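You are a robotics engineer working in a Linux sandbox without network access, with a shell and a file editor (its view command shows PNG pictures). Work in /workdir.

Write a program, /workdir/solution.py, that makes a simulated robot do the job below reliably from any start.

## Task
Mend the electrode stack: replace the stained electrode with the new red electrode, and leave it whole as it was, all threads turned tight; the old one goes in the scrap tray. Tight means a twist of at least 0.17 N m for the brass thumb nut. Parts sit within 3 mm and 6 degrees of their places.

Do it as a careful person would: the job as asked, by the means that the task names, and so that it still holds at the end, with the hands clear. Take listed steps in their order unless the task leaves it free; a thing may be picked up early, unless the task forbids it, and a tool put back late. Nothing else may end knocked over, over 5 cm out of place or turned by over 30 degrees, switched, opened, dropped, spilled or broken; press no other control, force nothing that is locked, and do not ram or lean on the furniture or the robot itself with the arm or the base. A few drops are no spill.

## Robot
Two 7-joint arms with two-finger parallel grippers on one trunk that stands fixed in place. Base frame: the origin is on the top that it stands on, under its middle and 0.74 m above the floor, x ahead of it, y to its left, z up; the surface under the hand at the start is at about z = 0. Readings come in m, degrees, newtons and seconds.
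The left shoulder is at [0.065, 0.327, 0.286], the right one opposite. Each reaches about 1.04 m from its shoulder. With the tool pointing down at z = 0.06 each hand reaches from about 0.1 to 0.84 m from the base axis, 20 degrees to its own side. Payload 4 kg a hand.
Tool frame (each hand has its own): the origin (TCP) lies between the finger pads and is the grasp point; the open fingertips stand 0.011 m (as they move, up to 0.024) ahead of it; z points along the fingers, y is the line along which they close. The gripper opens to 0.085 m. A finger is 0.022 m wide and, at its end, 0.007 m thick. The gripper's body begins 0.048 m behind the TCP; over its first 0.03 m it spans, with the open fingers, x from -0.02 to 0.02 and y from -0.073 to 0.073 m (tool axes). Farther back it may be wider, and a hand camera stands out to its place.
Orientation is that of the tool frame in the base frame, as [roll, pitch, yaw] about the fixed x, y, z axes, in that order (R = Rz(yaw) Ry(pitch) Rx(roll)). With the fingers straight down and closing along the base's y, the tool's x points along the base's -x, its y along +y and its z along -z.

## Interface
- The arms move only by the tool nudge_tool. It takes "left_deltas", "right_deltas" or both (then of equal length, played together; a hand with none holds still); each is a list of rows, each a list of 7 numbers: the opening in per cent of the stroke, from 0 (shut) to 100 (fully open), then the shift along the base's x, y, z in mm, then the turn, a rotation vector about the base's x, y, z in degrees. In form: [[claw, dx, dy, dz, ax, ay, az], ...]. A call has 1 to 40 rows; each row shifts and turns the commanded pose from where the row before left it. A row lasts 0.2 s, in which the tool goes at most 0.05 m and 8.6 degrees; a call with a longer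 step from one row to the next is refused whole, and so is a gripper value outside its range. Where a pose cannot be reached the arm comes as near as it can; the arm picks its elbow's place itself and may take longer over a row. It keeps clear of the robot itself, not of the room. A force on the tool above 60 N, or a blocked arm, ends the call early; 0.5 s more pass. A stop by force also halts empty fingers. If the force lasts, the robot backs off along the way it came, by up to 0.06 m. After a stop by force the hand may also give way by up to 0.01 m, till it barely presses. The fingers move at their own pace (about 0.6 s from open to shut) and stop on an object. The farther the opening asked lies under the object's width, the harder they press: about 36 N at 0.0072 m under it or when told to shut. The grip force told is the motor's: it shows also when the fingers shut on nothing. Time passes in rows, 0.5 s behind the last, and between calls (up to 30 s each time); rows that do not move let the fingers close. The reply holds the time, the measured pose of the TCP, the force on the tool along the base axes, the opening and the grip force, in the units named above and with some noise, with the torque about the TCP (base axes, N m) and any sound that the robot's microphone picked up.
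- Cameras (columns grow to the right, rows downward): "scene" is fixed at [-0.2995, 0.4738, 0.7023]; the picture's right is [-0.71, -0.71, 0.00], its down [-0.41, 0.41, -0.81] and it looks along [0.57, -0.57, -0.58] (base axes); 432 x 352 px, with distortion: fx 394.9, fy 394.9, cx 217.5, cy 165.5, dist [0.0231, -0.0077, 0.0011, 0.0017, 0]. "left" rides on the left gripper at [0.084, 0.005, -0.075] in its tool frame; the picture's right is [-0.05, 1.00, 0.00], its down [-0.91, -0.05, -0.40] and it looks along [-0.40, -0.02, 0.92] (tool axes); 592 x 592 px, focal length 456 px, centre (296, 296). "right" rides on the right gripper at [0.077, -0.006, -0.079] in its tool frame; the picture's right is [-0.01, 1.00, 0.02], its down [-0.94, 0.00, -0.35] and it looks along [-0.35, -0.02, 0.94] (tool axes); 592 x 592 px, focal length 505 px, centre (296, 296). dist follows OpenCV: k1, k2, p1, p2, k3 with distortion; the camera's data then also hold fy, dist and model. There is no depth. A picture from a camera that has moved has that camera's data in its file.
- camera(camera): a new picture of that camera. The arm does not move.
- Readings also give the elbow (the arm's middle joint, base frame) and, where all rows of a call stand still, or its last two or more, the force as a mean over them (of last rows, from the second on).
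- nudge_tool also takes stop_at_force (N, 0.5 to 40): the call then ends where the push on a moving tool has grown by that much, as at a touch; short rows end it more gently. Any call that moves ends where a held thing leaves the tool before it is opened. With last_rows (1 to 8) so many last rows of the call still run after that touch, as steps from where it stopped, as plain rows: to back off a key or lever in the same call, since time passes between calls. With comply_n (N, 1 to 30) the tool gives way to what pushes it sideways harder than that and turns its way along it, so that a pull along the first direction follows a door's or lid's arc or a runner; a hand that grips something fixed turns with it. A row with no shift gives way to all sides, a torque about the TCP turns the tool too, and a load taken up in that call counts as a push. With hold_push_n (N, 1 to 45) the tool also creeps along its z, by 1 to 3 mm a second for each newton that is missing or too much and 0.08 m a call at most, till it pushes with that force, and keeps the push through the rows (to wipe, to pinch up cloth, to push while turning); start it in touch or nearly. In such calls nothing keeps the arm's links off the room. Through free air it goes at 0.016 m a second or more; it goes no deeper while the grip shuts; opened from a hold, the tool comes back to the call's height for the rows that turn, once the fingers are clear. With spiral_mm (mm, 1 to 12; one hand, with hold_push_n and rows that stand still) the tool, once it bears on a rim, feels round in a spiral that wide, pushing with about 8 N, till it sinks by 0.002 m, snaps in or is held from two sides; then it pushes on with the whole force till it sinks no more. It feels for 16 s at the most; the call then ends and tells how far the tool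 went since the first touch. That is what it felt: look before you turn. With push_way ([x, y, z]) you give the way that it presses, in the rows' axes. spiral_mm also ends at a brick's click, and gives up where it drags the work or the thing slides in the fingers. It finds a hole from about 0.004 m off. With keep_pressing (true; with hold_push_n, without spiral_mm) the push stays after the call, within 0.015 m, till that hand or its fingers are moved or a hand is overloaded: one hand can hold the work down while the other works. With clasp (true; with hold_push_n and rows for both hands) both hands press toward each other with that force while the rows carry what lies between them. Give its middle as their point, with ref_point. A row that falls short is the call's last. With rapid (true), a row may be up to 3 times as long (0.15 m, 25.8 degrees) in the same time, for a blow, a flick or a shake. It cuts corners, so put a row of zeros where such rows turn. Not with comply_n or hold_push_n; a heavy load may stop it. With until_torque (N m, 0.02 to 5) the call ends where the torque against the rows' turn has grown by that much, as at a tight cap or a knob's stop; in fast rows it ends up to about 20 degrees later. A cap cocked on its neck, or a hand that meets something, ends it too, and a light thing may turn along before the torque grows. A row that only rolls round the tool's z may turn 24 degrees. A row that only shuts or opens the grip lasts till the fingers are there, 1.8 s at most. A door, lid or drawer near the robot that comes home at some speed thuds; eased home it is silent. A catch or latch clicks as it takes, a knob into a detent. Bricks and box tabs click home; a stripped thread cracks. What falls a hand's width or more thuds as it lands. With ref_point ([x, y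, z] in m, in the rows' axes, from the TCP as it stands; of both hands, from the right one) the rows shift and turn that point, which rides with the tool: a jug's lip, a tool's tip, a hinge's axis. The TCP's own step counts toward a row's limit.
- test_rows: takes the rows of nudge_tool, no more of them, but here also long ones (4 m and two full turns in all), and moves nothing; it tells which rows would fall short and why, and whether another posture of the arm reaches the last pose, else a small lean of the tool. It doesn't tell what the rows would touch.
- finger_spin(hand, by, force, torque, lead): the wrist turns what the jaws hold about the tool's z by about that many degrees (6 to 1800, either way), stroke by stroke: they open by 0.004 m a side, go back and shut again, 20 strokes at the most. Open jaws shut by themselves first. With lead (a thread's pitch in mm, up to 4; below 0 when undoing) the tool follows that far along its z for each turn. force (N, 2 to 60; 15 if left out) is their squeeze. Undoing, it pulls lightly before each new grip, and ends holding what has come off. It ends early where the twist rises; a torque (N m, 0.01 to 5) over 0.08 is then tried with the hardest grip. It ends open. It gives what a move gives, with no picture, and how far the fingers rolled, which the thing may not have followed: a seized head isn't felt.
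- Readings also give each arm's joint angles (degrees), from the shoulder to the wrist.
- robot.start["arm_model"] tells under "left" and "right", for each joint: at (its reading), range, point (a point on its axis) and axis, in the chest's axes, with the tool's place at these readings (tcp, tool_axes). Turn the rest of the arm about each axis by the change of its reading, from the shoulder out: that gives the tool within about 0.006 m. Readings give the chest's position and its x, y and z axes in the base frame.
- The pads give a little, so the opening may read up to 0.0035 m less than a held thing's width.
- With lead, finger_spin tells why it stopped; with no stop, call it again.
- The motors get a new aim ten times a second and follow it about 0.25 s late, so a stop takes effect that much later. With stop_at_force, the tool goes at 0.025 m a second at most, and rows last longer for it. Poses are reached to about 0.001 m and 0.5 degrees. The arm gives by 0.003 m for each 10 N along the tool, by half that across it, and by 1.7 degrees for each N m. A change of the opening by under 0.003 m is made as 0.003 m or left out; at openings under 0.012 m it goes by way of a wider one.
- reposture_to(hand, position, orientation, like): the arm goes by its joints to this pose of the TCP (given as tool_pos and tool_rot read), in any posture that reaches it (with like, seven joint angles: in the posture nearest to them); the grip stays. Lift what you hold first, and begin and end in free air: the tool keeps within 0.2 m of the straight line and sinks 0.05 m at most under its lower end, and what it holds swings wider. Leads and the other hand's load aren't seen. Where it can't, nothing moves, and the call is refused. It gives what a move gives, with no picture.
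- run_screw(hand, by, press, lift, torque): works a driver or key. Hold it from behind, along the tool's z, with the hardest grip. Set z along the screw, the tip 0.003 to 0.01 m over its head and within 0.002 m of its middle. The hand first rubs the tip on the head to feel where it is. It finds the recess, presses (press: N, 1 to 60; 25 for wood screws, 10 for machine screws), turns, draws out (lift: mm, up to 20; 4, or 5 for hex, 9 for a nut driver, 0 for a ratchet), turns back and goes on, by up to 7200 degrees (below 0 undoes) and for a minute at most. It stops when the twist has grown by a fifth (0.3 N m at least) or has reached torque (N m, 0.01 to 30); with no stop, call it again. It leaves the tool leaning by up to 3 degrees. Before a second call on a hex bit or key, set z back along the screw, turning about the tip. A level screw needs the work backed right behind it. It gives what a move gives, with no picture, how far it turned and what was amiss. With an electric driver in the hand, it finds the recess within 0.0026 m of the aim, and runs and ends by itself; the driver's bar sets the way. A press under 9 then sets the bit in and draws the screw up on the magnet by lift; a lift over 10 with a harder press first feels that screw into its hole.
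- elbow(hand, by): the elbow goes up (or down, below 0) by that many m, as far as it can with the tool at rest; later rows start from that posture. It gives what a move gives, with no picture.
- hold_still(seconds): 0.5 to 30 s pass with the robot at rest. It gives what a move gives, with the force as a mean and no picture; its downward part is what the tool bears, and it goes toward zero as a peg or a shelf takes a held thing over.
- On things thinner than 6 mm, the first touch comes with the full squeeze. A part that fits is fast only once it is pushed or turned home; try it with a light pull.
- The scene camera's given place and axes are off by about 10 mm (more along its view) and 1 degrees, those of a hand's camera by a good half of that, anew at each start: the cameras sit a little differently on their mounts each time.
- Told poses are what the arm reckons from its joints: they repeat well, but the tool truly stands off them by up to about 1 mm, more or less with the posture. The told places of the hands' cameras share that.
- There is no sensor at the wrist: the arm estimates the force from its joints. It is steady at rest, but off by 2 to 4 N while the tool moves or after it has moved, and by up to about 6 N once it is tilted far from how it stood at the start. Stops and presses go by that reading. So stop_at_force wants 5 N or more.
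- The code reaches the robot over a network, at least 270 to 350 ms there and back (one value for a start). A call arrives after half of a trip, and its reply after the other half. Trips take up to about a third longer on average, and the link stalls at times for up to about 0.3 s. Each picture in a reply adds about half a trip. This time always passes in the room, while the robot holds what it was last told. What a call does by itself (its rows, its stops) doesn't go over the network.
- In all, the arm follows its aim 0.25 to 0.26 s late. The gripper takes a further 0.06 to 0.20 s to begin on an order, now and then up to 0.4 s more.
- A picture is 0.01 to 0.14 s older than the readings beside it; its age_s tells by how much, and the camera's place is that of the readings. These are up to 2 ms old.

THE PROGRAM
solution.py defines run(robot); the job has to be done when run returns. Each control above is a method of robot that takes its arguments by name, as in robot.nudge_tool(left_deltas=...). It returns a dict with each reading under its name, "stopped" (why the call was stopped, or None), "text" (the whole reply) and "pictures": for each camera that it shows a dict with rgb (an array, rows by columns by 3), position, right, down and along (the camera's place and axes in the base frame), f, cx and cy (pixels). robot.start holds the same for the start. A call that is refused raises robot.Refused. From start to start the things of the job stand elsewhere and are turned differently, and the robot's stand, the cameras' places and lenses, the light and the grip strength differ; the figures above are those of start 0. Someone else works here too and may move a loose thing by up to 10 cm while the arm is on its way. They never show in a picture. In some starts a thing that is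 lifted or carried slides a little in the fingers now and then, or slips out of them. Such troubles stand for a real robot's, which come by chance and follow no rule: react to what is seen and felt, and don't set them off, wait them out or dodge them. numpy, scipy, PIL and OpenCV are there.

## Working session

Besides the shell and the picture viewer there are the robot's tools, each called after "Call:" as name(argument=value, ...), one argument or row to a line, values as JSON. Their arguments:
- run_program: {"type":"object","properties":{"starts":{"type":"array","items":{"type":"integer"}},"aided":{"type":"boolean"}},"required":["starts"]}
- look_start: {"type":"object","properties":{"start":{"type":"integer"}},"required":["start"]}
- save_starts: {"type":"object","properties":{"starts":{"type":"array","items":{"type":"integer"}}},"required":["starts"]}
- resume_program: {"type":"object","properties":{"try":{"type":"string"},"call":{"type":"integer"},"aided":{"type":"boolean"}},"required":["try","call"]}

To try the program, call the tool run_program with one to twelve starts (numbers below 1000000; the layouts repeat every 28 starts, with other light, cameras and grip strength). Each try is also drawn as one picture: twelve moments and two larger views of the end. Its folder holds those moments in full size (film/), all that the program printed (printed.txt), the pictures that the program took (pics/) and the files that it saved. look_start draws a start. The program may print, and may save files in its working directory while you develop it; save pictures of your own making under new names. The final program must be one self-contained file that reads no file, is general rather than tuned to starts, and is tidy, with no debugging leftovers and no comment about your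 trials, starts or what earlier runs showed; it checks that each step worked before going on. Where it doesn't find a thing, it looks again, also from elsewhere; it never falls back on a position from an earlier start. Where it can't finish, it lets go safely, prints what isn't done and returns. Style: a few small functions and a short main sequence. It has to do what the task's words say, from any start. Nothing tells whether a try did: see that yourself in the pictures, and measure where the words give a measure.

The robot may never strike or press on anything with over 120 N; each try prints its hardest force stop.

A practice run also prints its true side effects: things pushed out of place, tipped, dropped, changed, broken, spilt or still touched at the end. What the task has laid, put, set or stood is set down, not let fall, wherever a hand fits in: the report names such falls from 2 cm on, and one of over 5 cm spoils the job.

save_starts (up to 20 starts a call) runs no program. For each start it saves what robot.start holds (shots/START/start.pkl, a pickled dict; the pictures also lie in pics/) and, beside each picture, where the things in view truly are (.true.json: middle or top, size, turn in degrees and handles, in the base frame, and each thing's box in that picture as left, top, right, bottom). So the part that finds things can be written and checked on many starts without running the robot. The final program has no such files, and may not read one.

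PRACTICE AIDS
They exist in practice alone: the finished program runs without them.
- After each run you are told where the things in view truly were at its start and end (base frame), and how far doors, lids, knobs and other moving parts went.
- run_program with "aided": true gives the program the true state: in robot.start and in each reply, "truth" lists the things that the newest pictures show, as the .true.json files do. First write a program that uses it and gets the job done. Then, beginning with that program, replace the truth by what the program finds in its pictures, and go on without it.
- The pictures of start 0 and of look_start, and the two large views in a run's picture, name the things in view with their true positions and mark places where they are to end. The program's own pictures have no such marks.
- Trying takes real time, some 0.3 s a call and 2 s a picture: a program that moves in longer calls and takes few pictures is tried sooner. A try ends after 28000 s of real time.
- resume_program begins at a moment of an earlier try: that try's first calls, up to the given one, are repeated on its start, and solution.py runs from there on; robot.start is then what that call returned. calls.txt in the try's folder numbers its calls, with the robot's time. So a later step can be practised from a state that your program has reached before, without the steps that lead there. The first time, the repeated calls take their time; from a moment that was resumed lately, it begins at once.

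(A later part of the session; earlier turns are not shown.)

```bash
cd /workdir && sed -n 520,960p dev/sol.py
```

```text
        """Whether the pile or a tall thing stands in the line of sight to a point on the table."""
        ray = view.slide(point, np.linspace(self.table, self.pile_top, 20)[:, None])
        return (self.heights.flat[gap(self.cells, point).argmin()] > 0.1
                or outside_by(ray, self.middle, self.yaw, ELECTRODE * self.unit).min() < 0.003)

    def obstacles(self, skip=None):
        """Points on top of everything that the hand could meet."""
        raised = self.heights > 0
        base = at_height(self.middle, self.table + BASE_PLATE[2] * self.unit)
        points = [self.robot, self.cells[raised] + self.heights[raised, None] * UP,
                  outline(base, self.yaw, BASE_PLATE * self.unit)[0]]
        points += [outline(at_height(self.middle, z), self.yaw, ELECTRODE * self.unit)[0]
                   for z in np.arange(self.pile_top, self.table, -0.02)]
        points += [circle(rod, 0.003)[0][::6] for rod in self.rods]
        points += [outline(part.point, part.yaw, part.size)[0] for part in self.parts
                   if part is not skip and part.point is not None]
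        return np.concatenate(points)


def clearance(obstacles, pose, opening, load=None):
    """Least distance from obstacle points to the hand, and to a load of a given size between its fingers."""
    # Boxes in the tool's axes that reach back without end: least x, most x, half width, foremost z.
    boxes = [(-0.012, 0.012, opening / 2 + 0.008, FINGERTIP), (-0.012, 0.012, opening / 2 + 0.014, 0.012),
             (-0.018, 0.018, opening / 2 + 0.033, -0.022), (-0.02, 0.02, 0.07, -0.055),
             (-0.056, 0.045, 0.045, -0.09), (0.0, 0.102, 0.028, -0.072)]
    if load is not None:
        boxes.append((-load[0] / 2, load[0] / 2, load[1] / 2, FINGERTIP + 0.008))
    nearby = obstacles[gap(obstacles, pose.backed(0.15).point) < 0.2]
    x, y, z = pose.rotation.inv().apply(nearby - pose.point).T
    excess = np.array([[np.maximum(low - x, x - high), abs(y) - half, z - front] for low, high, half, front in boxes])
    distances = np.linalg.norm(np.maximum(excess, 0), axis=1) + np.minimum(excess.max(axis=1), 0)
    return distances.min(initial=1)


# ---------------------------------------------------------------- the hand

def plain_posture(side, pose, like=None):
    """The order that brings an arm to a pose with its elbow up, or with its joints like the given ones."""
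    mirror = 1 if side == "right" else -1
    way = bearing(pose.point - SHOULDER * [1, mirror, 1])
    like = like or [mirror * way, 20, 0, 90, 0, 70, near_angle(180 + mirror * (pose.yaw - way), 0)]
    return dict(hand=side, position=pose.point.tolist(), like=[float(angle) for angle in like],
                orientation=pose.rotation.as_euler("xyz", degrees=True).tolist())


class Hand:
    """The right hand: its moves, its grip and its camera."""

    def __init__(self, robot):
        self.robot = robot
        self.reply = robot.start
        self.opening = FULL_OPENING
        self.load = None
        self.fell_short = False
        self.camera = Camera()

    @property
    def pose(self):
        point = np.array(self.reply["right_tool_pos"])
        axes = Rotation.from_euler("xyz", self.reply["right_tool_rot"], degrees=True).as_matrix()
        lean = Rotation.align_vectors([axes[:, 2]], [-UP])[0]
        yaw = bearing(-lean.inv().apply(axes[:, 0]))
        wound = easy_yaw(point) + self.reply["right_joint angles"][6]
        return Pose(point, near_angle(yaw, wound), lean.as_rotvec(degrees=True))

    @property
    def height(self):
        return self.reply["right_tool_pos"][2]

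    @property
    def width(self):
        return self.reply["right_gripper_width"]

    @property
    def twisted(self):
        """Whether the arm's joints have drifted toward their ends."""
        return self.fell_short or (abs(self.reply["right_joint angles"][2]) > 100 and not self.load)

    def call(self, tool, **arguments):
        """Use one of the robot's controls; gives why it stopped early, or an empty text."""
        self.reply = tool(**arguments)
        self.fell_short |= "right hand out of reach" in self.reply["text"]
        if self.load and self.width < 0.008:
            self.load.point, self.load.fallen = self.pose.point, True
            name, self.load = self.load.name, None
            raise Dropped(f"the {name} slipped out of the fingers")
        return self.reply["stopped"] or ""

    def nudge(self, steps, **options):
        rows = [[100 * self.opening / FULL_OPENING, *map(float, step)] for step in steps]
        stopped = self.call(self.robot.nudge_tool, right_deltas=rows, **options)
        if "left the tool" in stopped:
            self.call(self.robot.hold_still, seconds=1.0)
        return stopped

    def move(self, goal, step=0.035, **options):
        """Go straight to a pose, by step metres in each row; gives why it stopped early."""
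        poses = poses_between(self.pose, goal, step, 8)
        steps = [[*(b.point - a.point) * 1000, *(b.rotation * a.rotation.inv()).as_rotvec(degrees=True)]
                 for a, b in zip(poses, poses[1:])]
        for first in range(0, len(steps), 40):
            stopped = self.nudge(steps[first:first + 40], **options)
            if stopped:
                return stopped
        return ""

    def untwist(self, toward=SHOULDER + heading(0)):
        """Rise over everything and give the arm a plain posture, facing a point."""
        point = at_height(SHOULDER + 0.38 * heading(np.clip(bearing(toward - SHOULDER), -20, 55)), OVER_ALL + 0.02)
        self.move(self.pose.at(max(self.height, point[2])))
        self.call(self.robot.reposture_to, **plain_posture("right", Pose(point, easy_yaw(point))))
        self.fell_short = False

    def settle(self, goal):
        """Work off what a long move leaves over."""
        for _ in range(2):
            if gap(self.pose.point, goal.point) > 0.0008 or abs(near_angle(self.pose.yaw - goal.yaw, 0)) > 0.7:
                self.move(goal)

    def feel(self, goal, step=0.002, force=6):
        """Go gently toward a pose; tells whether something was in the way."""
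        for _ in range(4):
            before = self.pose.point
            if not self.move(goal, step, stop_at_force=force):
                return False
            if np.linalg.norm(self.pose.point - before) < 0.0015:
                break
            step = 0.001
        return True

    def open(self, opening):
        self.opening, self.load = float(opening), None
        self.nudge([np.zeros(6)])

    def grasp(self, part):
        """Shut the fingers; tells whether the part is between them."""
        self.open(0)
        widths = part.size[1:] if part.fallen or part.tilt else part.size[1]
        self.load = part if np.min(np.abs(self.width - widths)) < 0.004 else None
        return self.load is not None

    def feel_for_rod(self):
        """Press the load down lightly and circle till it slips over the rod ends."""
        self.nudge(np.zeros((3, 6)), hold_push_n=5, spiral_mm=4)

    def spin(self, by, **options):
        """Turn the nut between the fingers along its thread; gives why that stopped early."""
        self.load, lead = None, THREAD_PITCH_MM if by > 0 else -THREAD_PITCH_MM
        return self.call(self.robot.finger_spin, hand="right", by=by, lead=lead, **options)

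    def picture(self):
        return self.robot.camera(camera="right")["pictures"]["right"]

    def look(self):
        return View(self.picture(), self.camera)


class LeftHand:
    """The left hand, which keeps out of the way except to turn a plate over."""

    def __init__(self, right):
        self.right = right

    def go(self, pose, like=None):
        self.right.call(self.right.robot.reposture_to, **plain_posture("left", pose, like))

    def nudge(self, opening, ahead=0.0, roll=0.0):
        """Go along the fingers, or roll about them the way that the wrist has room for; gives the opening."""
        right = self.right
        axis = Rotation.from_euler("xyz", right.reply["left_tool_rot"], degrees=True).apply(UP)
        count = int(max(abs(ahead) / 0.01, roll / 8)) + 1
        step = np.outer([1000 * ahead, np.copysign(roll, -right.reply["left_joint angles"][6])], axis) / count
        right.call(right.robot.nudge_tool, left_deltas=[[100 * opening / FULL_OPENING, *step.ravel().tolist()]] * count)
        return right.reply["left_gripper_width"]


def ready_arms(hand):
    """Lift both hands, put the left one aside and the right one where the survey begins."""
    robot = hand.robot
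    rises = {f"{side}_deltas": [[100, 0, 0, 100 * max(0.45 - robot.start[f"{side}_tool_pos"][2], 0), 0, 0, 0]] * 10
             for side in ("left", "right")}
    robot.nudge_tool(**rises)
    LeftHand(hand).go(LEFT_REST)
    hand.untwist(SURVEY[0].point)


# ---------------------------------------------------------------- getting to know the scene

def pictures_from(hand, poses):
    pictures = []
    for pose in poses:
        hand.move(pose)
        pictures.append(hand.picture())
    return pictures


def stack_sightings(hand, pictures):
    """The views that agree on where the stack's pair of nuts is, each with its pair."""
    views = [View(picture, hand.camera) for picture in pictures]
    seen = [(view, pair) for view in views if (pair := nut_pair(view)) is not None]
    groups = [[other for other in seen if gap(other[1].mean(0), pair.mean(0)) < 0.04] for _, pair in seen]
    return max(groups, key=len, default=[])


def find_stack(hand):
    """Look over the table; gives the pictures and roughly the stack's middle."""
    pictures = []
    for poses in (SURVEY, WIDER_SURVEY):
        pictures += pictures_from(hand, poses)
        hand.camera.cast = colour_cast(pictures)
        seen = stack_sightings(hand, pictures)
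        if len(seen) >= 2:
            return pictures, np.mean([pair for _, pair in seen], axis=(0, 1))
    raise GiveUp("the stack was not found")


def calibrate(hand, middle):
    """Circle over the stack to learn how the camera sits; gives the pictures and the tops of the nuts."""
    pictures = []
    for turns in ((135, 45, -45, -135), (-100, -20, 20, 100)):
        heights = (0.28, 0.205, 0.205, 0.28) * 2
        poses = [Pose(at_height(middle, z), easy_yaw(middle) + turn) for z, turn in zip(heights, np.repeat(turns, 2))]
        hand.move(poses[0].at(hand.height))
        pictures += pictures_from(hand, poses)
        seen = stack_sightings(hand, pictures)
        if len(seen) >= 6:
            mount, tops, misfit = fit_mount(*zip(*seen))
            if misfit < 1:
                hand.camera.mount = mount
                return pictures, tops
    raise GiveUp("the nuts could not be measured")


def touch(hand, point, yaw):
    """The height of the surface near a point, felt with the shut fingertips."""
    above = Pose(point + (FINGERTIP + 0.025) * UP, yaw)
    hand.move(above.at(max(hand.height, above.point[2])))
    hand.move(above)
    if not hand.feel(above.backed(-0.05)):
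        raise GiveUp("the top of the stack was not felt")
    surface = hand.height - FINGERTIP - 0.001
    hand.move(hand.pose.backed(0.03))
    return surface


def measure_stack(hand, tops):
    """Touch a nut and the clamp bar: that fixes the heights, which the camera alone leaves open."""
    yaw = Bench(tops, tops[0, 2]).yaw
    hand.open(0)
    error = touch(hand, tops[0], yaw) - tops[0, 2]
    hand.camera.mount[3:] += hand.look().axes.T @ UP * error
    return Bench(tops, touch(hand, tops.mean(0) + (error - NUT[2] * gap(*tops)) * UP, yaw))


def survey(hand):
    """Find and measure the stack and map the table; gives the bench and the views."""
    overview, middle = find_stack(hand)
    close, tops = calibrate(hand, middle)
    bench = measure_stack(hand, tops)
    views = [View(picture, hand.camera) for picture in overview + close]
    bench.heights = height_bounds(views, bench.cells, bench.CELL)
    bench.unmap(bench.middle, bench.yaw, BASE_PLATE * bench.unit)
    return bench, views


# ---------------------------------------------------------------- finding and handling loose parts

class Handler:
    """Finds, picks up, carries and sets down the loose things on the bench."""

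    def __init__(self, hand, bench):
        self.hand, self.bench = hand, bench
        self.grip = Grip()

    def has_room(self, poses):
        load, obstacles = self.hand.load, self.bench.obstacles(self.hand.load)
        return all(within_span(pose) and clearance(obstacles, pose, self.hand.width, load and load.size) > 0.012
                   for pose in poses)

    def way_to(self, goal):
        """The corners of a way to a pose: up as far as is needed to pass over everything, across, and down."""
        start = self.hand.pose
        for z in [*np.arange(max(start.point[2], goal.point[2]), OVER_ALL, 0.015), OVER_ALL]:
            if self.has_room(poses_between(start.at(z), goal.at(z), 0.015, 10)[1:]):
                break
        return start.at(z), goal.at(z), goal

    def travel(self, goal):
        """Go to a pose without touching anything."""
        hand = self.hand
        for _ in range(2):
            if hand.twisted:
                hand.untwist(goal.point)
            for pose in self.way_to(goal):
                if len(poses_between(hand.pose, pose, 0.002, 1)) > 2 and hand.move(pose):
                    raise GiveUp("the hand met something on its way")
            if np.linalg.norm(hand.pose.point - goal.point) < 0.005:
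                break
        hand.fell_short = False

    def views_of(self, point, height=0.22):
        """Views of a point on the table from several sides, as long as more are asked for."""
        for turn, side in itertools.product((0, -90, 90, 180), (0.05, -0.05)):
            yaw = self.bench.yaw + turn
            for z in (height, 0.3, OVER_ALL):
                offset = side * heading(yaw + 90) - (0.36 * z - 0.05) * heading(yaw)
                pose = Pose(at_height(point + offset, z), yaw)
                if reachable(pose) and self.has_room([pose]):
                    self.travel(pose)
                    yield self.hand.look()
                    break

    def views_of_table(self):
        for pose in SURVEY + WIDER_SURVEY:
            self.travel(pose)
            yield self.hand.look()

    def likeliest(self, part, view, found):
        """Of some sets of points in a view, the one nearest to the part that is not another nut; or None."""
        nuts = [other.point for other in self.bench.parts if other.is_nut and other is not part]
        found = [points for points in found
                 if all(gap(points.mean(0), view.slide(nut, points[0, 2])) > 0.015 for nut in nuts)]
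        return min(found, key=lambda points: gap(points.mean(0), part.point), default=None)

    def holes_of(self, part, view):
        """The part's holes in a view, as they would lie if it is flat on the table; or None."""
        bench = self.bench
        z = bench.table + part.size[2]
        if part.is_nut:
            found = [hole[None] for hole in nuts_in(view, z, bench.unit) if not bench.hides(view, hole)]
        else:
            found = plates_in(view, z, part.size, bench.unit, part.colour)
        return self.likeliest(part, view, [holes[np.argsort(holes @ heading(part.yaw))] for holes in found])

    def outline_of(self, part, view):
        """The edge of a patch of the part's colour and length in a view; or None."""
        hue = YELLOW_HUE if part.is_nut else view.camera.hues.get(part.colour)
        patches = [] if hue is None else patches_in(view, self.bench.table + part.size[2], hue)
        return self.likeliest(part, view, [edge for edge in patches if not self.bench.hides(view, edge.mean(0))
                                           and 0.42 < gap(edge, edge.mean(0)).max() / part.size[0] < 0.7])

    def place_by_outlines(self, part, views, top=None):
        """Work out how a part lies from its outlines in several views; tells whether they fit."""
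        outlines = [(view.eye, edge) for view in views if (edge := self.outline_of(part, view)) is not None]
        fits = [fit_attitude(some, part.corners, top) for some in itertools.combinations(outlines, 2 + (top is None))]
        middle, yaw, tilt, misfit = min(fits, key=lambda fit: fit[3], default=(None, 0, 0, 1))
        if misfit > 0.025 * part.size[0] or not 0 < middle[2] - self.bench.table < 0.035:
            return False
        if part.is_nut:
            part.yaw, part.tilt = yaw + 90, 0 if tilt < 25 else 180 if tilt > 125 else min(tilt, 90)
        else:
            part.yaw, part.tilt = yaw, 90 * (45 < tilt < 135)
        if part.tilt or top is None:
            part.point, part.fallen = middle + (0.2 if part.is_nut else 0.5) * part.size[2] * UP, True
        return True

    def place_by_holes(self, part, views, sightings):
        """Work out how a part lies from its holes in two views; tells whether they agree."""
        eyes = np.array([view.eye for view in views])
        holes, misses = zip(*(triangulate(eyes, np.array(pair)) for pair in zip(*sightings)))
        lift = np.array(holes)[:, 2] - self.bench.table - part.size[2]
        if gap(*eyes) < 0.04 or max(misses) > 0.0012 or not -0.005 < lift.min() < 0.022 or lift.max() > 0.05:
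            return False
        part.place(holes)
        part.tilt = 0
        if part.is_nut:
            self.place_by_outlines(part, views, part.point)
        elif part.colour not in ("grey", "brown"):
            part.tilt = 0 if any(shows_seal(view, part.point, part.yaw, part.size) for view in views) else 180
        return True

    def pin_down(self, part):
        """Look at the part from several sides till it is clear how it lies; tells whether that worked."""
        views, last = [], None
        for view in self.views_of(part.point):
            views.append(view)
            if (holes := self.holes_of(part, view)) is not None:
                part.place(holes)
                if last and self.place_by_holes(part, *zip(last, (view, holes))):
                    return True
                last = view, holes
        return self.place_by_outlines(part, views)

    def glimpse(self, part, view):
        """Note roughly where a view shows the part; tells whether it does."""
        if (holes := self.holes_of(part, view)) is not None:
            part.place(holes)
        elif (edge := self.outline_of(part, view)) is not None:
            part.point = edge.mean(0)
        else:
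            return False
        return True

    def locate(self, part):
        """Find a part where it was last seen, or else anywhere on the table."""
        if not self.pin_down(part):
            if not any(self.glimpse(part, view) and self.pin_down(part) for view in self.views_of_table()):
                raise GiveUp(f"the {part.name} was not found")

    def sight_tray(self, views):
        tray = self.bench.tray
        for view in views:
            if place := tray_in(view, self.bench.table + tray.size[2], tray.size):
                tray.point, tray.yaw = place
                return True
        return False

    def locate_tray(self):
        tray = self.bench.tray
        nearby = [] if tray.point is None else self.views_of(tray.point, 0.28)
        if not self.sight_tray(itertools.chain(nearby, self.views_of_table())):
            raise GiveUp("the scrap tray was not found")

    def choose_grip(self, part):
        """The plainest grip on a part that the arm reaches and has room for, or None."""
        obstacles = self.bench.obstacles(part)
        turns = range(0, 360, 30) if part.is_nut and part.tilt % 180 == 0 else (0, 180)
        shifts = (0,) if part.is_nut else (0, 0.015, -0.015, 0.028, -0.028)
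        options = itertools.product(turns, (0, 12, -12, 24, -24), (0, 14, -14), shifts, (0.016, 0.008))
        grips = sorted(itertools.starmap(Grip, options), key=lambda grip: (
            grip.awkwardness, -grip.slack, abs(near_angle(part.yaw + grip.turn - self.bench.yaw, 0))))
        if part.is_nut and part.tilt:
            grips.sort(key=lambda grip: abs(grip.pitch + 24) if part.tilt == 180 else abs(grip.pitch + 12) + grip.turn)
        best, most = None, -0.004
        for grip in grips:
            pose = grip.pose(part, part.point, part.yaw)
            room = clearance(obstacles, pose, part.size[1] + grip.slack) if reachable(pose) else -1
            if room > 0.004:
                return grip
            if room > most:
                best, most = grip, room
        return best

    def remap(self, part):
        """Look again at how high things stand round a part, which may have shoved them aside."""
        bench, views = self.bench, list(self.views_of(part.point, 0.3))
        bench.heights = np.minimum(bench.heights, height_bounds(views, bench.cells, bench.CELL))
        bench.unmap(part.point, part.yaw, part.size - 0.02)

    def drag_clear(self, part):
        """Press the shut fingertips on a part that is hemmed in, and draw it toward the open."""
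```

```bash
cd /workdir && sed -n 960,1400p dev/sol.py
```

```text
        """Press the shut fingertips on a part that is hemmed in, and draw it toward the open."""
        hand, obstacles = self.hand, self.bench.obstacles(part)
        poses = [Grip(pitch=pitch).tilted(part.point, part.yaw + turn)
                 for pitch, turn in itertools.product(range(-24, 25, 8), range(0, 360, 90))]
        pose = max(filter(reachable, poses), key=lambda pose: clearance(obstacles, pose, 0), default=None)
        if pose is None or clearance(obstacles, pose.at(pose.point[2] + 0.04), 0) < 0:
            raise GiveUp(f"there is no room to take hold of the {part.name}")
        edge, _ = outline(part.point, part.yaw, part.size)
        walls = obstacles[obstacles[:, 2] > part.point[2] - 0.8 * part.size[2], None]
        way = max((heading(angle) for angle in range(0, 360, 15)), key=lambda way: gap(walls, edge + 0.03 * way).min())
        hand.open(0)
        self.travel(pose.at(pose.point[2] + 0.04))
        if hand.feel(pose.at(pose.point[2] - 0.01)) and hand.height < pose.point[2] + 0.012:
            hand.nudge([[*3 * way, 0, 0, 0]] * 10, hold_push_n=8, push_way=[0, 0, -1])
        hand.move(hand.pose.at(pose.point[2] + 0.04), 0.015)
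        part.point, part.fallen = part.point + 0.03 * way, True

    def still_there(self, part, yaw):
        """Whether the camera, facing along yaw, shows the part's nearest hole where it was; a fallen one may not."""
        hole = part.point - (0 if part.is_nut else self.bench.unit / 2) * heading(yaw)
        channel, radius = yellowness if part.is_nut else brightness, HOLE_RADIUS * self.bench.unit
        return part.fallen or centre_hole(self.hand.look(), hole, radius, channel)[1] > SURE_HOLE

    def reach_round(self, part, pose):
        """Lower the open fingers to a pose; tells whether they got there with the part between them."""
        hand = self.hand
        if not self.still_there(part, pose.yaw):
            return False
        if hand.feel(pose, 0.004):
            hand.move(hand.pose.backed(0.0015))
        if not self.still_there(part, pose.yaw):
            return False
        blocked = hand.height > pose.point[2] + 0.005
        if blocked:
            self.bench.mark(pose.backed(-FINGERTIP).point, pose.yaw, np.array([0.012, part.opening + 0.016]))
        return not blocked

    def pick(self, part):
        """Take a part off the table; tells whether it is in the hand."""
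        hand = self.hand
        self.locate(part)
        grip = self.choose_grip(part)
        if grip is None:
            self.remap(part)
            self.drag_clear(part)
            return False
        self.grip, pose = grip, grip.pose(part, part.point, part.yaw)
        hand.open(part.size[1] + grip.slack)
        self.travel(pose.backed(0.045))
        hand.settle(pose.backed(0.045))
        if self.reach_round(part, pose) and not hand.grasp(part):
            hand.open(part.size[1] + grip.slack)
        hand.move(pose.backed(0.045), 0.015)
        return hand.load is part

    def free_spot(self, part):
        """A place near the stack with room round it for the part and the hand."""
        bench, obstacles = self.bench, self.bench.obstacles(part)
        cells = bench.cells[::2, ::2][bench.heights[::2, ::2] == 0] + part.size[2] * UP
        cells = cells[(cells[:, 0] > 0.08) & (gap(cells, SHOULDER) > 0.28) & (gap(cells, SHOULDER) < 0.62)]
        cost = gap(cells, bench.middle) + 0.3 * np.abs(gap(cells, SHOULDER) - 0.42)
        for spare, turn in itertools.product((0.04, 0.02), (0, 90, 30, 60, -30, 120, 150, 180)):
            yaw = bench.yaw - turn - self.grip.turn
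            for cell in cells[np.argsort(cost)]:
                pose = self.grip.pose(part, cell, yaw)
                if reachable(pose) and clearance(obstacles, pose, part.opening) > 0.012:
                    level = Grip(self.grip.turn).pose(part, cell - 0.004 * UP, yaw)
                    if clearance(obstacles, level, part.opening, part.size + spare) > 0.012:
                        return cell, yaw
        raise GiveUp(f"there is no room to put down the {part.name}")

    def set_down(self, part, point, yaw):
        """Lower the part in the hand to a place and let go; if it meets something early, keep it and tell so."""
        hand, pose = self.hand, self.grip.pose(part, point, yaw)
        above = pose.at(pose.point[2] + 0.04)
        self.travel(above)
        landed = hand.feel(pose.at(pose.point[2] - 0.012)) and hand.height < pose.point[2] + part.hold + 0.001
        if landed:
            hand.open(part.size[1] + 0.012)
            part.point, part.yaw, part.fallen = point, yaw, False
        hand.move(above, 0.015)
        return landed

    def park(self, part):
        """Set the part in the hand down on a free spot of the table."""
        self.grip = self.grip._replace(roll=0.0)
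        for _ in range(4):
            point, yaw = self.free_spot(part)
            if self.set_down(part, point, yaw):
                return
            self.bench.mark(point, yaw, part.size + 0.02)
        raise GiveUp(f"the {part.name} could not be put down")

    def tip_nut(self, nut):
        """Set the nut in the hand down with the hand leaning far over, which tips it on by a step."""
        self.grip = Grip(pitch=55)
        self.park(nut)
        self.hand.untwist(nut.point)

    def roll_plate(self, plate):
        """Pass the plate in the hand to the left hand, which rolls it over and gives it back; then put it down."""
        hand, left = self.hand, LeftHand(self.hand)
        offer = Grip().pose(plate, HANDOVER.point + plate.size[2] / 2 * UP, HANDOVER.yaw)
        take = Grip(pitch=89.9).tilted(HANDOVER.point, HANDOVER.yaw).backed(plate.size[0] / 2 - 0.02)
        hand.untwist()
        left.go(take.backed(0.08), LEFT_REACHING_ACROSS)
        try:
            self.travel(offer)
            left.nudge(plate.opening, ahead=0.08)
            if abs(left.nudge(0) - hand.width) < 0.004:
                plate.point, plate.fallen = offer.point, True
                hand.open(plate.opening)
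                hand.move(offer.backed(0.04), 0.02)
                left.nudge(0, roll=plate.tilt)
                hand.feel(offer, 0.005)
                hand.grasp(plate)
        finally:
            left.nudge(plate.opening)
            left.nudge(plate.opening, ahead=-0.08)
            hand.untwist()
            left.go(LEFT_REST)
        self.grip = Grip()
        if hand.load:
            self.park(plate)

    def fetch(self, part):
        """Get a part upright and squarely into the hand; one that lay badly is first put down where there is room."""
        for _ in range(10):
            if not self.pick(part):
                continue
            if part.tilt and part.is_nut:
                self.tip_nut(part)
            elif part.tilt and not self.grip.awkwardness:
                self.roll_plate(part)
            elif part.fallen or self.grip.awkwardness:
                self.park(part)
            else:
                self.grip = Grip()
                return True
        raise GiveUp(f"the {part.name} could not be picked up")


# ---------------------------------------------------------------- the work on the stack

class Repair(Handler):
    """Takes the stack apart and builds it up again."""

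    def take_stock(self, views):
        """Find the tray and the red electrode before anything is undone; gives the red electrode."""
        bench = self.bench
        if not self.sight_tray(views):
            self.locate_tray()
        bench.unmap(bench.tray.point, bench.tray.yaw, bench.tray.size)
        red = Part("red electrode", "red", ELECTRODE * bench.unit, bench.middle)
        for view in views:
            if (holes := self.holes_of(red, view)) is not None:
                red.place(holes)
                self.hand.camera.red_hue = np.median(near_angle(face_hsv(view, red.point, red.yaw, red.size)[0], 0))
                break
        else:
            self.locate(red)
        bench.unmap(red.point, red.yaw, red.size)
        bench.parts.append(red)
        return red

    def over_rods(self, part, point):
        """The pose that holds a part just clear of the rod ends."""
        return Grip().pose(part, point + (part.size[2] + 0.012) * UP, self.bench.yaw)

    def nut_lift(self, nut, rod):
        """How far over the clamp bar the nut sits on a rod, by the camera; None if it isn't there."""
        seat = at_height(rod, self.bench.bar_top + nut.size[2])
        self.hand.open(nut.opening)
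        for turn in (0, -60, 60):
            self.travel(Pose(seat + 0.05 * UP, self.bench.yaw + turn))
            view = self.hand.look()
            for hole in nuts_in(view, seat[2] + 0.004, self.bench.unit):
                top, miss = triangulate(np.array([view.eye, rod + UP]), np.array([hole, rod]))
                if miss < 0.002 and -0.004 < top[2] - seat[2] < 0.02:
                    nut.point = at_height(rod, top[2])
                    return top[2] - seat[2]
        return None

    def reach_nut(self, nut):
        """Put the open fingers round a nut on its rod."""
        pose = Grip().pose(nut, nut.point, self.bench.yaw)
        self.hand.move(pose.backed(0.016))
        self.hand.settle(pose.backed(0.016))
        if self.hand.feel(pose, 0.004):
            raise GiveUp("the fingers do not go round the nut")

    def unscrew(self, nut, rod, lift):
        """Undo a nut by some turns; tells whether it is now free and in the hand.

        Near the thread's end a light pull tries it. One that holds is turned back a little, in case it has caught.
        """
        hand, self.grip = self.hand, Grip()
        self.reach_nut(nut)
        came_off = "come off" in hand.spin(-1800)
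        if (came_off or lift > 0.0035) and hand.grasp(nut):
            if not hand.feel(hand.pose.at(self.over_rods(nut, rod).point[2]), 0.003, 8):
                return True
            hand.spin(90)
        return False

    def remove_nut(self, rod):
        """Take the nut off a rod and put it on the table; gives the nut."""
        nut = Part("thumb nut", "brass", NUT * self.bench.unit, rod, self.bench.yaw)
        self.bench.parts.append(nut)
        for _ in range(12):
            lift = self.nut_lift(nut, rod)
            if lift is None:
                nut.fallen = True
                self.locate(nut)
                return nut
            with slip_noted():
                if self.unscrew(nut, rod, lift):
                    self.park(nut)
                    return nut
        raise GiveUp(f"a {nut.name} does not come off")

    def top_colour(self):
        """The colour of the uppermost plate on the rods."""
        bench = self.bench
        for turn in (0, -50, 50):
            self.travel(Pose(bench.middle + 0.05 * UP, bench.yaw + turn))
            top = at_height(bench.middle, bench.pile_top)
            if colour := face_colour(self.hand.look(), top, bench.yaw, ELECTRODE * bench.unit):
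                return colour
        raise GiveUp("the top of the stack could not be made out")

    def top_plate(self):
        """The uppermost plate on the rods."""
        bench, colour = self.bench, self.top_colour()
        if bench.pile_top == bench.bar_top and colour == "grey":
            return Part("clamp bar", colour, CLAMP_BAR * bench.unit)
        if bench.pile_top < bench.table + (BASE_PLATE[2] + ELECTRODE[2]) * bench.unit:
            raise GiveUp("no stained electrode was found")
        if colour in ("red", "brown"):
            return Part("stained electrode", "brown", ELECTRODE * bench.unit)
        return Part(f"{colour} electrode", colour, ELECTRODE * bench.unit)

    def lift_off(self, plate):
        """Draw the uppermost plate up off the rods; tells whether that worked."""
        hand, bench = self.hand, self.bench
        seat, clear = at_height(bench.middle, bench.pile_top), self.over_rods(plate, bench.middle)
        self.grip, plate.fallen = Grip(), False
        hand.open(plate.opening)
        self.travel(clear)
        hand.settle(clear)
        if hand.feel(self.grip.pose(plate, seat, bench.yaw), 0.005) or not hand.grasp(plate):
            return False
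        return not (hand.feel(clear, 0.005, 12) and hand.move(hand.pose.at(clear.point[2]), 0.003, comply_n=2))

    def remove_plate(self, plate, put_down):
        """Take the uppermost plate off the rods and put it down; if it slips back on them, take it again."""
        for _ in range(5):
            with slip_noted():
                if not self.lift_off(plate):
                    continue
                put_down(plate)
            if plate.fallen:
                self.hand.open(plate.opening)
                if self.top_plate().name == plate.name:
                    continue
                self.locate(plate)
            self.bench.pile_top -= plate.size[2]
            self.bench.parts.append(plate)
            return
        raise GiveUp(f"the {plate.name} does not come off the rods")

    def pose_in_tray(self, plate):
        """The least tilted pose that the arm reaches and that holds the plate on the tray's floor."""
        bench, tray = self.bench, self.bench.tray
        point = at_height(tray.point, bench.table + TRAY_FLOOR * bench.unit + plate.size[2])
        obstacles, inward = bench.obstacles(plate), heading(bearing(point - SHOULDER) + 90)
        for tilt, skew, turn in itertools.product((0, 5, 10, 15, 20, 25, 30, -10, -20), (0, 20, -20), (0, 180)):
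            yaw = near_angle(2 * tray.yaw, 2 * bench.yaw) / 2 + skew + turn
            pose = Grip().pose(plate, point, yaw).backed(-FINGERTIP)._replace(lean=tilt * inward).backed(FINGERTIP)
            if reachable(pose) and clearance(obstacles, pose.at(pose.point[2] + 0.03), plate.size[1] + 0.012) > 0.008:
                return pose
        raise GiveUp("the scrap tray is out of reach")

    def lay_in_tray(self, plate):
        """Lower the plate in the hand into the tray and let go; if it meets the rim, put it on the table."""
        hand, pose = self.hand, self.pose_in_tray(plate)
        sag = np.abs(pose.rotation.as_matrix()[2, :2]) @ plate.size[:2] / 2
        above = pose.at(pose.point[2] + sag + 0.04)
        self.travel(above)
        if hand.feel(pose.at(pose.point[2] - 0.008), force=5) and hand.height < pose.point[2] + sag + plate.hold:
            hand.open(plate.size[1] + 0.012)
            plate.point = at_height(self.bench.tray.point, self.bench.table + plate.size[2])
            plate.yaw, plate.fallen = pose.yaw, False
        hand.move(above, 0.015)
        if hand.load:
            self.park(plate)

    def is_in_tray(self, plate):
        tray = self.bench.tray
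        self.locate(plate)
        self.locate_tray()
        edge, _ = outline(plate.point, plate.yaw, plate.size)
        return outside_by(edge, tray.point, tray.yaw, tray.size).max() < 0 and plate.point[2] < tray.point[2] + 0.002

    def scrap(self, plate):
        """Take the stained electrode off the rods and see that it is laid, not dropped, in the tray."""
        self.locate_tray()
        self.remove_plate(plate, self.lay_in_tray)
        for _ in range(5):
            if self.is_in_tray(plate) and not plate.fallen:
                return
            with slip_noted():
                self.fetch(plate)
                self.lay_in_tray(plate)
        raise GiveUp("the stained electrode is not in the scrap tray")

    def thread_on(self, part, axis, top):
        """Slide the part in the hand down the rods till its top is at a height; tells whether it got there."""
        hand, clear = self.hand, self.over_rods(part, axis)
        seated = Grip().pose(part, at_height(axis, top), self.bench.yaw).point[2]
        on_rod_ends = clear.point[2] - 0.012
        self.travel(clear)
        hand.settle(clear)
        for attempt in range(4):
            if attempt:
                hand.feel_for_rod()
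            for z, step in ((on_rod_ends - 0.005, 0.002), (seated + 0.012, 0.005), (seated - 0.004, 0.002)):
                if hand.height > z and hand.feel(hand.pose.at(z), step):
                    break
            slid = min(part.hold, on_rod_ends - seated - 0.0015) if attempt else 0.003
            if hand.height < seated + slid:
                return True
        return False

    def install(self, plate):
        """Put a plate back on the rods and see that it lies on the pile; one that slipped down them is seated anew."""
        hand, bench = self.hand, self.bench
        clear = self.over_rods(plate, bench.middle).point[2]
        without, with_it = bench.pile_top, bench.pile_top + plate.size[2]
        for _ in range(6):
            with slip_noted():
                held = self.lift_off(plate) if bench.pile_top == with_it else self.fetch(plate)
                if held and not self.thread_on(plate, bench.middle, with_it):
                    hand.move(hand.pose.at(clear), 0.005)
                    self.park(plate)
            hand.open(plate.opening)
            hand.move(hand.pose.at(max(clear, hand.height)), 0.02)
            bench.pile_top = with_it
            if self.top_colour() != plate.colour:
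                bench.pile_top = without
            elif not plate.fallen:
                return bench.parts.remove(plate)
        raise GiveUp(f"the {plate.name} does not go on the rods")

    def start_nut(self, nut, rod):
        """Set a nut on its rod and give it a first turn."""
        for _ in range(5):
            with slip_noted():
                self.fetch(nut)
                if not self.thread_on(nut, rod, self.bench.bar_top + THREAD_LENGTH * self.bench.unit + nut.size[2]):
                    self.hand.move(self.over_rods(nut, rod), 0.005)
                    self.park(nut)
                    continue
                self.hand.spin(360)
            if self.nut_lift(nut, rod) is not None:
                return
        raise GiveUp(f"a {nut.name} does not go on its rod")

    def tighten(self, nut, rod):
        """Turn a nut down till it sits on the clamp bar and resists the torque; where the pads slip, less is asked."""
        torque, resists = TIGHT_TORQUE, False
        for _ in range(14):
            lift = self.nut_lift(nut, rod)
            if lift is None:
                self.start_nut(nut, rod)
                continue
            seated = lift < 0.002
            if seated and resists:
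                return
            self.reach_nut(nut)
            if resists:
                self.hand.spin(-360)
            resists = "torque asked for" in self.hand.spin(1800, torque=torque)
            if seated and not resists:
                torque = max(0.8 * torque, LEAST_TORQUE)
        raise GiveUp(f"a {nut.name} is not tight")

    def stand_clear(self):
        """Put down what is still in the hand, on a free spot or else right here, and lift the hand away."""
        hand = self.hand
        with slip_noted(), contextlib.suppress(GiveUp):
            if hand.load:
                self.park(hand.load)
        with slip_noted():
            if hand.load:
                hand.feel(hand.pose.at(self.bench.table), 0.004)
        hand.open(min(hand.width + 0.012, FULL_OPENING))
        hand.move(hand.pose.at(0.33), 0.02)


def mend(repair, views, to_do):
    red = repair.take_stock(views)
    rods = repair.bench.rods
    nuts = [repair.remove_nut(rod) for rod in rods]
    good = []
    while (plate := repair.top_plate()).colour != "brown":
        repair.remove_plate(plate, repair.park)
        good.append(plate)
    repair.scrap(plate)
    to_do.pop(0)
    for plate in [red, *reversed(good)]:
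        repair.install(plate)
    to_do.pop(0)
    for nut, rod in zip(nuts, rods):
        repair.start_nut(nut, rod)
        repair.tighten(nut, rod)
    for nut, rod in zip(nuts, rods):
        repair.tighten(nut, rod)
    to_do.pop(0)


def run(robot):
    hand, repair = Hand(robot), None
    to_do = ["stained electrode to the scrap tray", "stack rebuilt with the red electrode", "both nuts tight"]
    try:
        ready_arms(hand)
        bench, views = survey(hand)
        repair = Repair(hand, bench)
        mend(repair, views, to_do)
    except (GiveUp, robot.Refused) as reason:
        print(f"Stopped: {reason}. Not done: {'; '.join(to_do)}.")
    if repair:
        repair.stand_clear()
```

```bash
cd /workdir && cat dev/tail.py; cat exp/stress.py; cat tools/lg.py tools/ev.py tools/cp.py tools/fin.py dev/build.sh
```

```text
# ======== development logging (not part of the final program)
import functools, pickle, traceback, time
np.set_printoptions(precision=4, suppress=True, linewidth=250)
_depth=[0]; _state={'n':0,'t':0,'truth':{}}
def _log(*a):
    with open('log.txt','a') as f: f.write('%3d %6.1f '%(_state['n'],_state['t'])+' '*_depth[0]+' '.join(map(str,a))+'\n')
def _s(x):
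    if isinstance(x,Part): return '<%s %s %.1f%s>'%(x.name,x.point,x.yaw,' fallen'*x.fallen+(' TILT%d'%x.tilt if x.tilt else ''))
    if isinstance(x,Pose): return 'P(%s %.1f %s)'%(x.point,x.yaw,np.round(x.lean,1) if np.abs(x.lean).max()>1 else '')
    if isinstance(x,(View,Hand,Bench,Handler,dict)): return ''
    if isinstance(x,Grip): return 'G%s'%(tuple(x),)
    if isinstance(x,(list,tuple)): return '['+' '.join(filter(None,(_s(y) for y in x[:6])))+']'
    if isinstance(x,float): return '%.4f'%x
    return str(x).replace('\n','')[:150]
def _trace(f,quiet=False):
    @functools.wraps(f)
    def g(*a,**k):
        if not quiet: _log('>',f.__name__,*filter(None,map(_s,a)))
        _depth[0]+=1
        try: r=f(*a,**k)
        except Exception as e: _depth[0]-=1; _log('!',f.__name__,repr(e)); raise
        _depth[0]-=1
        part=[x for x in a if isinstance(x,Part)]
        if quiet or r is not None: _log('<',f.__name__,_s(r),*(map(_s,part) if f.__name__=='pin_down' else []))
        return r
    return g
REPLAY=None
def HOOK(robot,name,k): return getattr(robot,name)(**k)
def _record(r):
    r=dict(r); r['pictures']={c:dict(p,rgb=p.get('png') if 'png' in p else cv2.imencode('.png',p['rgb'],[cv2.IMWRITE_PNG_COMPRESSION,1])[1]) for c,p in (r.get('pictures') or {}).items() if c=='right'}
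    for p in r['pictures'].values(): p.pop('png',None)
    with open('replies.pkl','ab') as f: pickle.dump(r,f)
def _unpack(r):
    return dict(r,pictures={c:dict(p,png=p['rgb'],rgb=cv2.imdecode(p['rgb'],1)) for c,p in r['pictures'].items()})
class _Proxy:
    def __init__(s,r):
        s._r=r; s.start=r.start; s.Refused=r.Refused; s._old=[]
        if REPLAY:
            with open('/workdir/runs/%s/replies.pkl'%REPLAY[0],'rb') as f: s._old=[pickle.load(f) for _ in range(REPLAY[1]+1)]
            s.start=_unpack(s._old.pop(0))
        _record(s.start)
    def __getattr__(s,name):
        f=getattr(s._r,name)
        def g(**k):
            r=_unpack(s._old.pop(0)) if s._old else HOOK(s._r,name,k); _record(r); _state['n']+=1; _state['t']=r.get('time',_state['t'])
            opts={a:b for a,b in k.items() if 'deltas' not in a and a not in('hand','camera','position','orientation','like')}
            if name=='camera':
                ch=[]
                for t in r.get('truth') or []:
                    if 'centre' in t:
                        key=(t['name'],tuple(t['centre']),t.get('tilt'))
                        if key not in _state['truth']: _state['truth'][key]=1; ch.append('%s %s y%s t%s z%s;'%(t['name'],t['centre'],t['yaw'],t.get('tilt'),t['foot_top_z']))
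                _log('. cam',*(['TRUE']+ch if ch else []))
            else:
                extra=[l for l in r['text'].split('\n') if not l.startswith(('time','left_','right_','chest','left joints allow','right joints allow'))]
                _log('.',name[:5],len(k.get('right_deltas',[])),opts or '',np.array(r['right_tool_pos']),r['right_tool_rot'],'F',r['right_force'],'w',r['right_gripper_width'],'q',np.round(r['right_joint angles']).astype(int),'e%.2f'%r['right_elbow'][2],*[e[:200] for e in extra],*(['LEFT',r['left_tool_pos'],r['left_tool_rot'],r['left_force'],r['left_gripper_width'],np.round(r['left_joint angles']).astype(int),r['left_elbow']] if 'left_deltas' in k or k.get('hand')=='left' else []))
            return r
        return g
for _n in ('find_stack','calibrate','touch','measure_stack'): globals()[_n]=_trace(globals()[_n])
for _n in ('fit_mount','tray_in'): globals()[_n]=_trace(globals()[_n],True)
for _c in (Handler,Repair):
    for _n,_f in list(vars(_c).items()):
        if callable(_f) and not isinstance(_f,staticmethod) and _n not in('__init__','has_room','over_rods','views_of','views_of_table','travel','way_to','likeliest','outline_of','place_by_holes'):
            setattr(_c,_n,_trace(_f,_n in('holes_of','glimpse','place_by_outlines','choose_grip','free_spot','still_there','pose_in_tray')))
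Hand.untwist=_trace(Hand.untwist)
_run=run
def run(robot):
    global print
    _p=print
    def print(*a): _p(*a); _log('PRINT',*a)
    t=time.process_time()
    try: _run(_Proxy(robot))
    except Exception: print(traceback.format_exc()[-900:])
    print('calls',_state['n'],'sim',_state['t'],'cpu %.0f'%(time.process_time()-t))
_inj={'rng':None,'count':0,'at':None,'hand':None,'left':5}
_grasp=Hand.grasp
def grasp(self,part):
    ok=_grasp(self,part)
    if _inj['rng'] is None: _inj['rng']=np.random.default_rng(int(abs(self.robot.start['pictures']['right']['rgb'].sum()))+SEED)
    r=_inj['rng']; _inj.update(count=0,hand=self,at=r.integers(1,5) if ok and not part.fallen and not part.tilt and _inj['left'] and r.random()<P_SLIP else None)
    return ok
Hand.grasp=grasp
SEED=0; P_SLIP=0.3
def HOOK(robot,name,k):
    h=_inj['hand']
    if name=='nudge_tool' and h and h.load and _inj['at'] and 'right_deltas' in k:
        _inj['count']+=1
        if _inj['count']==_inj['at']:
            rows=[list(r) for r in k['right_deltas']]; i=_inj['rng'].integers(0,len(rows)); rows=rows[:i+2]
            for r in rows[i:]: r[0]=100*(h.width+0.005)/FULL_OPENING
            robot.nudge_tool(**dict(k,right_deltas=rows)); _inj['left']-=1
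            _log('INJECT',h.load.name,'call',_inj['at'],'row',i,'of',len(k['right_deltas']))
            return robot.nudge_tool(right_deltas=[[0]*7])
    return getattr(robot,name)(**k)
"""lg.py run first last [all]: compact log"""
import sys,re
r=sys.argv[1]; a,b=int(sys.argv[2]),int(sys.argv[3]); full=len(sys.argv)>4
for l in open(f'/workdir/runs/{r}/log.txt'):
    m=re.match(r'\s*(\d+)\s+([\d.]+)\s+(.*)',l)
    if not m: print(l.rstrip()); continue
    if not a<=int(m[1])<=b: continue
    t=m[3]
    if 'tray_in None' in t or t=='. cam': continue
    if not full and (t.startswith(('. elbow','. cam','> nut_lift','> reach_nut','> locate ','> pin_down','> sight_tray','< sight_tray','> top_','< top_plate','> fetch','> park','> set_down','< sight [','< holes_of [','< glimpse False','< pick True','< set_down True')) or (t.startswith('. nudge') and 'stopped' not in t and 'spiral' not in t and 'reach' not in t)): continue
    t=re.sub(r'stopped in row (\d+) \(right hand\): the force on the tool changed by as much as was asked.*',r'TOUCH r\1',t).replace('; the commanded pose is now the measured one','').replace("{'stop_at_force': ",'{f')
    t=re.sub(r' +',' ',t).replace('[ ','[').replace(', ',' ')
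    if len(sys.argv)<=5: t=re.sub(r' q \[.*? (-?\d+)\] ',r' q7=\1 ',t)
    print(m[1],t[:330])
"""ev.py run a b: key events"""
import sys,re
for l in open(f'/workdir/runs/{sys.argv[1]}/log.txt'):
    m=re.match(r'\s*(\d+)\s+([\d.]+)\s+(.*)',l)
    if m and int(sys.argv[2])<=int(m[1])<=int(sys.argv[3]) and re.search(sys.argv[4] if len(sys.argv)>4 else 'INJECT|PRINT|choose_grip|> drag|< pin_down|< is_in_tray|< thread_on|> roll_plate|> tip_nut|still_there False|< pick False',m[3]):
        print(m[1],re.sub(r' +',' ',m[3]).replace('[ ','[')[:200])
"""cp.py run out cols size call... : montage of camera pictures at the given call numbers (from replies.pkl); 'a-b' = all in range"""
import sys,pickle,cv2,numpy as np
sys.path.insert(0,'/workdir/tools'); from mont import mont
def replies(run):
    out=[]
    with open(f'/workdir/runs/{run}/replies.pkl','rb') as f:
        while True:
            try: out.append(pickle.load(f))
            except EOFError: return out
def picture(r):
    p=r['pictures']['right']; return dict(p,rgb=cv2.imdecode(p['rgb'],1))
if __name__=='__main__':
    R=replies(sys.argv[1]); ims=[]
    for a in sys.argv[5:]:
        lo,hi=(a.split('-')*2)[:2] if '-' in a else (a,a)
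        for n in range(int(lo),int(hi)+1):
            if n<len(R) and R[n]['pictures']:
                im=picture(R[n])['rgb'][...,::-1].copy(); cv2.putText(im,str(n),(5,30),0,1,(0,0,255),2); ims.append(im)
    mont(ims,sys.argv[2],int(sys.argv[3]),int(sys.argv[4]))
"""fin.py prefix: last true tilt of each part, presses, largest force"""
import sys,re,glob; sys.path[:0]=['/workdir/tools']
from cp import replies
import numpy as np
for d in sorted(glob.glob('/workdir/runs/%s_*'%sys.argv[1])):
    R=replies(d.split('/')[-1]); T={}
    for r in R:
        for t in r.get('truth') or []:
            if 'tilt' in t: T[t['name']]=t['tilt']
        nuts=[t['tilt'] for t in r.get('truth') or [] if 'nut' in t['name']]
        if len(nuts)==2: T['brass thumb nut']=max(nuts)
    F=[(np.linalg.norm(r['right_force']),n) for n,r in enumerate(R) if 'right_force' in r]
    print(d.split('/')[-1],'tilted:',{k:v for k,v in T.items() if v>2},'maxF %.0f @%d'%max(F),[l for l in R[-1]['text'].split('\n') if 'hardest' in l])
#!/bin/bash
cd /workdir; (cat dev/sol.py; echo; echo "import builtins; print=builtins.print"; cat dev/tail.py $1) > solution.py; python -c "import solution"
```

```bash
cd /workdir && python tools/lg.py 045_start85 80 115 all q; cat runs/045_start85/printed.txt | tail -20
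```

```text
80 . nudge 3 [0.2919 -0.0763 0.0626] [179.9 0.2 88.2] F [0.4 -0.7 -0.6] w 0.0336 q [17 37 -43 123 45 36 -4] e0.62
80 < set_down True
80 < remove_nut <thumb nut [0.292 -0.076 0.0086] -91.9>
80 > remove_nut [0.2642 -0.2302 0.1233]
80 > nut_lift <thumb nut [0.2642 -0.2302 0.1233] -91.9> [0.2642 -0.2302 0.1233]
81 . nudge 1 [0.292 -0.0761 0.0628] [179.9 0.1 88.2] F [-0.2 -0.2 -1.0] w 0.0377 q [17 37 -43 123 45 36 -4] e0.62
82 . nudge 4 [0.2918 -0.0753 0.1736] [179.8 0.0 88.2] F [-0.3 0.7 -1.6] w 0.0377 q [4 26 -59 115 28 54 11] e0.67
83 . nudge 5 [0.264 -0.2305 0.1738] [179.9 0.0 88.2] F [-0.1 0.6 -0.5] w 0.0377 q [-48 11 -81 133 16 46 44] e0.70
84 . cam TRUE brass thumb nut [0.292 -0.076 0.001] y128.0 t0 z[-0.006 0.008];
84 < nut_lift 0.0012
84 > unscrew <thumb nut [0.2642 -0.2302 0.1251] -91.9> [0.2642 -0.2302 0.1233] 0.0012
84 > reach_nut <thumb nut [0.2642 -0.2302 0.1251] -91.9>
85 . nudge 1 [0.2648 -0.2308 0.1557] [180.0 0.1 88.2] F [0.4 -0.5 0.0] w 0.0377 q [-38 14 -73 135 20 43 38] e0.70
86 . nudge 1 [0.2636 -0.2304 0.1549] [-179.8 0.0 87.9] F [-0.2 -0.5 -1.7] w 0.0377 q [-38 14 -72 135 20 43 38] e0.69
87 . nudge 4 {f6} [0.2644 -0.2294 0.1398] [-179.8 0.0 87.9] F [-0.6 0.4 0.3] w 0.0377 q [-31 17 -67 137 24 40 33] e0.69
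88 . finge 0 {'by': -1800 'lead': -1.0} [0.2644 -0.23 0.1423] [-179.8 0.0 -71.3] F [-0.2 -0.2 -0.6] w 0.0316 q [-27 66 -113 137 58 87 175] e0.46 fingers rolled: -920.0 strokes: 6
88 < unscrew False
88 > nut_lift <thumb nut [0.2642 -0.2302 0.1251] -91.9> [0.2642 -0.2302 0.1233]
89 . nudge 1 [0.2644 -0.23 0.1423] [-179.8 0.0 -71.3] F [-0.3 -0.2 -0.5] w 0.0377 q [-27 66 -113 137 58 87 175] e0.46
89 > untwist [0.2642 -0.2302 0.1739]
90 . nudge 8 [0.2628 -0.2294 0.3578] [-179.8 0.0 -71.3] F [-0.4 -0.2 -1.3] w 0.0377 q [-23 57 -140 107 37 117 176] e0.52 right hand out of reach approached as far as the arm can: row 8 (row 8: joint 6 7 at its end (1 is at the shoulder); short by 0.032 m and 0.0 degrees)
91 . repos 0 [0.4069 -0.1606 0.3903] [-179.9 0.1 26.0] F [-0.6 -0.1 -1.3] w 0.0377 q [23 10 -3 80 0 90 0] e0.70
92 . nudge 1 [0.4066 -0.1606 0.3698] [-179.9 0.2 26.0] F [-0.5 -0.2 0.0] w 0.0377 q [23 10 -3 84 0 86 0] e0.70
93 . nudge 8 [0.2641 -0.2299 0.3695] [179.6 -0.4 88.1] F [-0.4 0.1 0.0] w 0.0377 q [25 -12 0 106 0 86 63] e0.70
94 . nudge 6 [0.2644 -0.2304 0.1739] [-179.6 0.1 87.9] F [-1.0 0.2 0.5] w 0.0377 q [24 1 -1 134 0 45 62] e0.71
95 . cam TRUE brass thumb nut [0.264 -0.23 0.12] y157.0 t0 z[0.113 0.127];
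95 < nut_lift 0.0035
95 > unscrew <thumb nut [0.2642 -0.2302 0.1274] -91.9> [0.2642 -0.2302 0.1233] 0.0035
95 > reach_nut <thumb nut [0.2642 -0.2302 0.1274] -91.9>
96 . nudge 1 [0.264 -0.23 0.1578] [179.8 0.3 88.0] F [-1.2 -0.6 -0.2] w 0.0377 q [25 3 -2 136 1 41 61] e0.71
97 . nudge 5 {f6} [0.2638 -0.2303 0.1416] [-179.7 0.0 87.9] F [-0.4 -0.1 0.1] w 0.0377 q [24 6 -2 138 0 36 62] e0.70
98 . finge 0 {'by': -1800 'lead': -1.0} [0.2646 -0.2301 0.1432] [-179.4 -0.6 -172.0] F [-0.6 -0.4 0.0] w 0.0316 q [1 8 -28 136 6 38 155] e0.70 fingers rolled: -820.0 strokes: 6
99 . nudge 1 [0.2646 -0.2301 0.1432] [-179.4 -0.6 -172.0] F [-0.5 -0.4 0.2] w 0.0209 q [1 7 -28 136 6 38 155] e0.70
99 INJECT thumb nut call 1 row 2 of 7
100 . nudge 7 {f8} [0.2646 -0.2301 0.1432] [-179.4 -0.6 -172.0] F [-0.6 -0.5 0.2] w 0.0209 q [1 8 -28 136 6 38 155] e0.70
100 < unscrew True
100 > park <thumb nut [0.2642 -0.2302 0.1274] -91.9>
100 < free_spot [[0.356 -0.092 0.0086] -91.9488]
100 > set_down <thumb nut [0.2642 -0.2302 0.1274] -91.9> [0.356 -0.092 0.0086] -91.9488
101 . nudge 1 [0.2636 -0.2302 0.1495] [-179.5 -0.4 -172.0] F [-5.8 -2.4 14.6] w 0.0209 q [0 6 -28 136 5 39 156] e0.70 stops so far: 1 the hardest at 78 N stopped in row 1 (right hand): the force on the tool passed its limit at 78 N (the readings are from after the stop)
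101 ! set_down GiveUp('the hand met something on its way')
101 ! park GiveUp('the hand met something on its way')
101 ! remove_nut GiveUp('the hand met something on its way')
101 PRINT Stopped: the hand met something on its way. Not done: stained electrode to the scrap tray; stack rebuilt with the red electrode; both nuts tight.
101 > stand_clear
101 > park <thumb nut [0.2642 -0.2302 0.1274] -91.9>
101 < free_spot [[0.356 -0.092 0.0086] -91.9488]
101 > set_down <thumb nut [0.2642 -0.2302 0.1274] -91.9> [0.356 -0.092 0.0086] -91.9488
102 . nudge 1 [0.2637 -0.2303 0.1496] [-179.6 -0.7 -172.1] F [-1.1 -1.5 -1.6] w 0.0209 q [0 6 -28 136 5 39 156] e0.70 stops so far: 2 the hardest at 78 N stopped in row 1 (right hand): the force on the tool passed its limit at 73 N (the readings are from after the stop)
102 ! set_down GiveUp('the hand met something on its way')
102 ! park GiveUp('the hand met something on its way')
103 . nudge 39 {f6} [0.2637 -0.2303 0.1496] [-179.6 -0.7 -172.1] F [-1.1 -1.4 -0.4] w 0.0209 q [0 6 -28 136 5 39 156] e0.70 stops so far: 2 the hardest at 78 N TOUCH r2
104 . nudge 1 [0.2636 -0.2303 0.1495] [-179.6 -0.7 -172.1] F [-1.0 -1.3 -1.0] w 0.0323 q [0 6 -28 136 5 39 156] e0.70 stops so far: 2 the hardest at 78 N
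105 . nudge 10 [0.263 -0.2307 0.3306] [-179.6 -0.6 -172.1] F [-0.2 0.5 -0.4] w 0.0323 q [-3 -11 -22 111 -4 80 170] e0.70 stops so far: 2 the hardest at 78 N
105 PRINT calls 105 sim 511.6 cpu 3
Stopped: the hand met something on its way. Not done: stained electrode to the scrap tray; stack rebuilt with the red electrode; both nuts tight.
calls 105 sim 511.6 cpu 3
```

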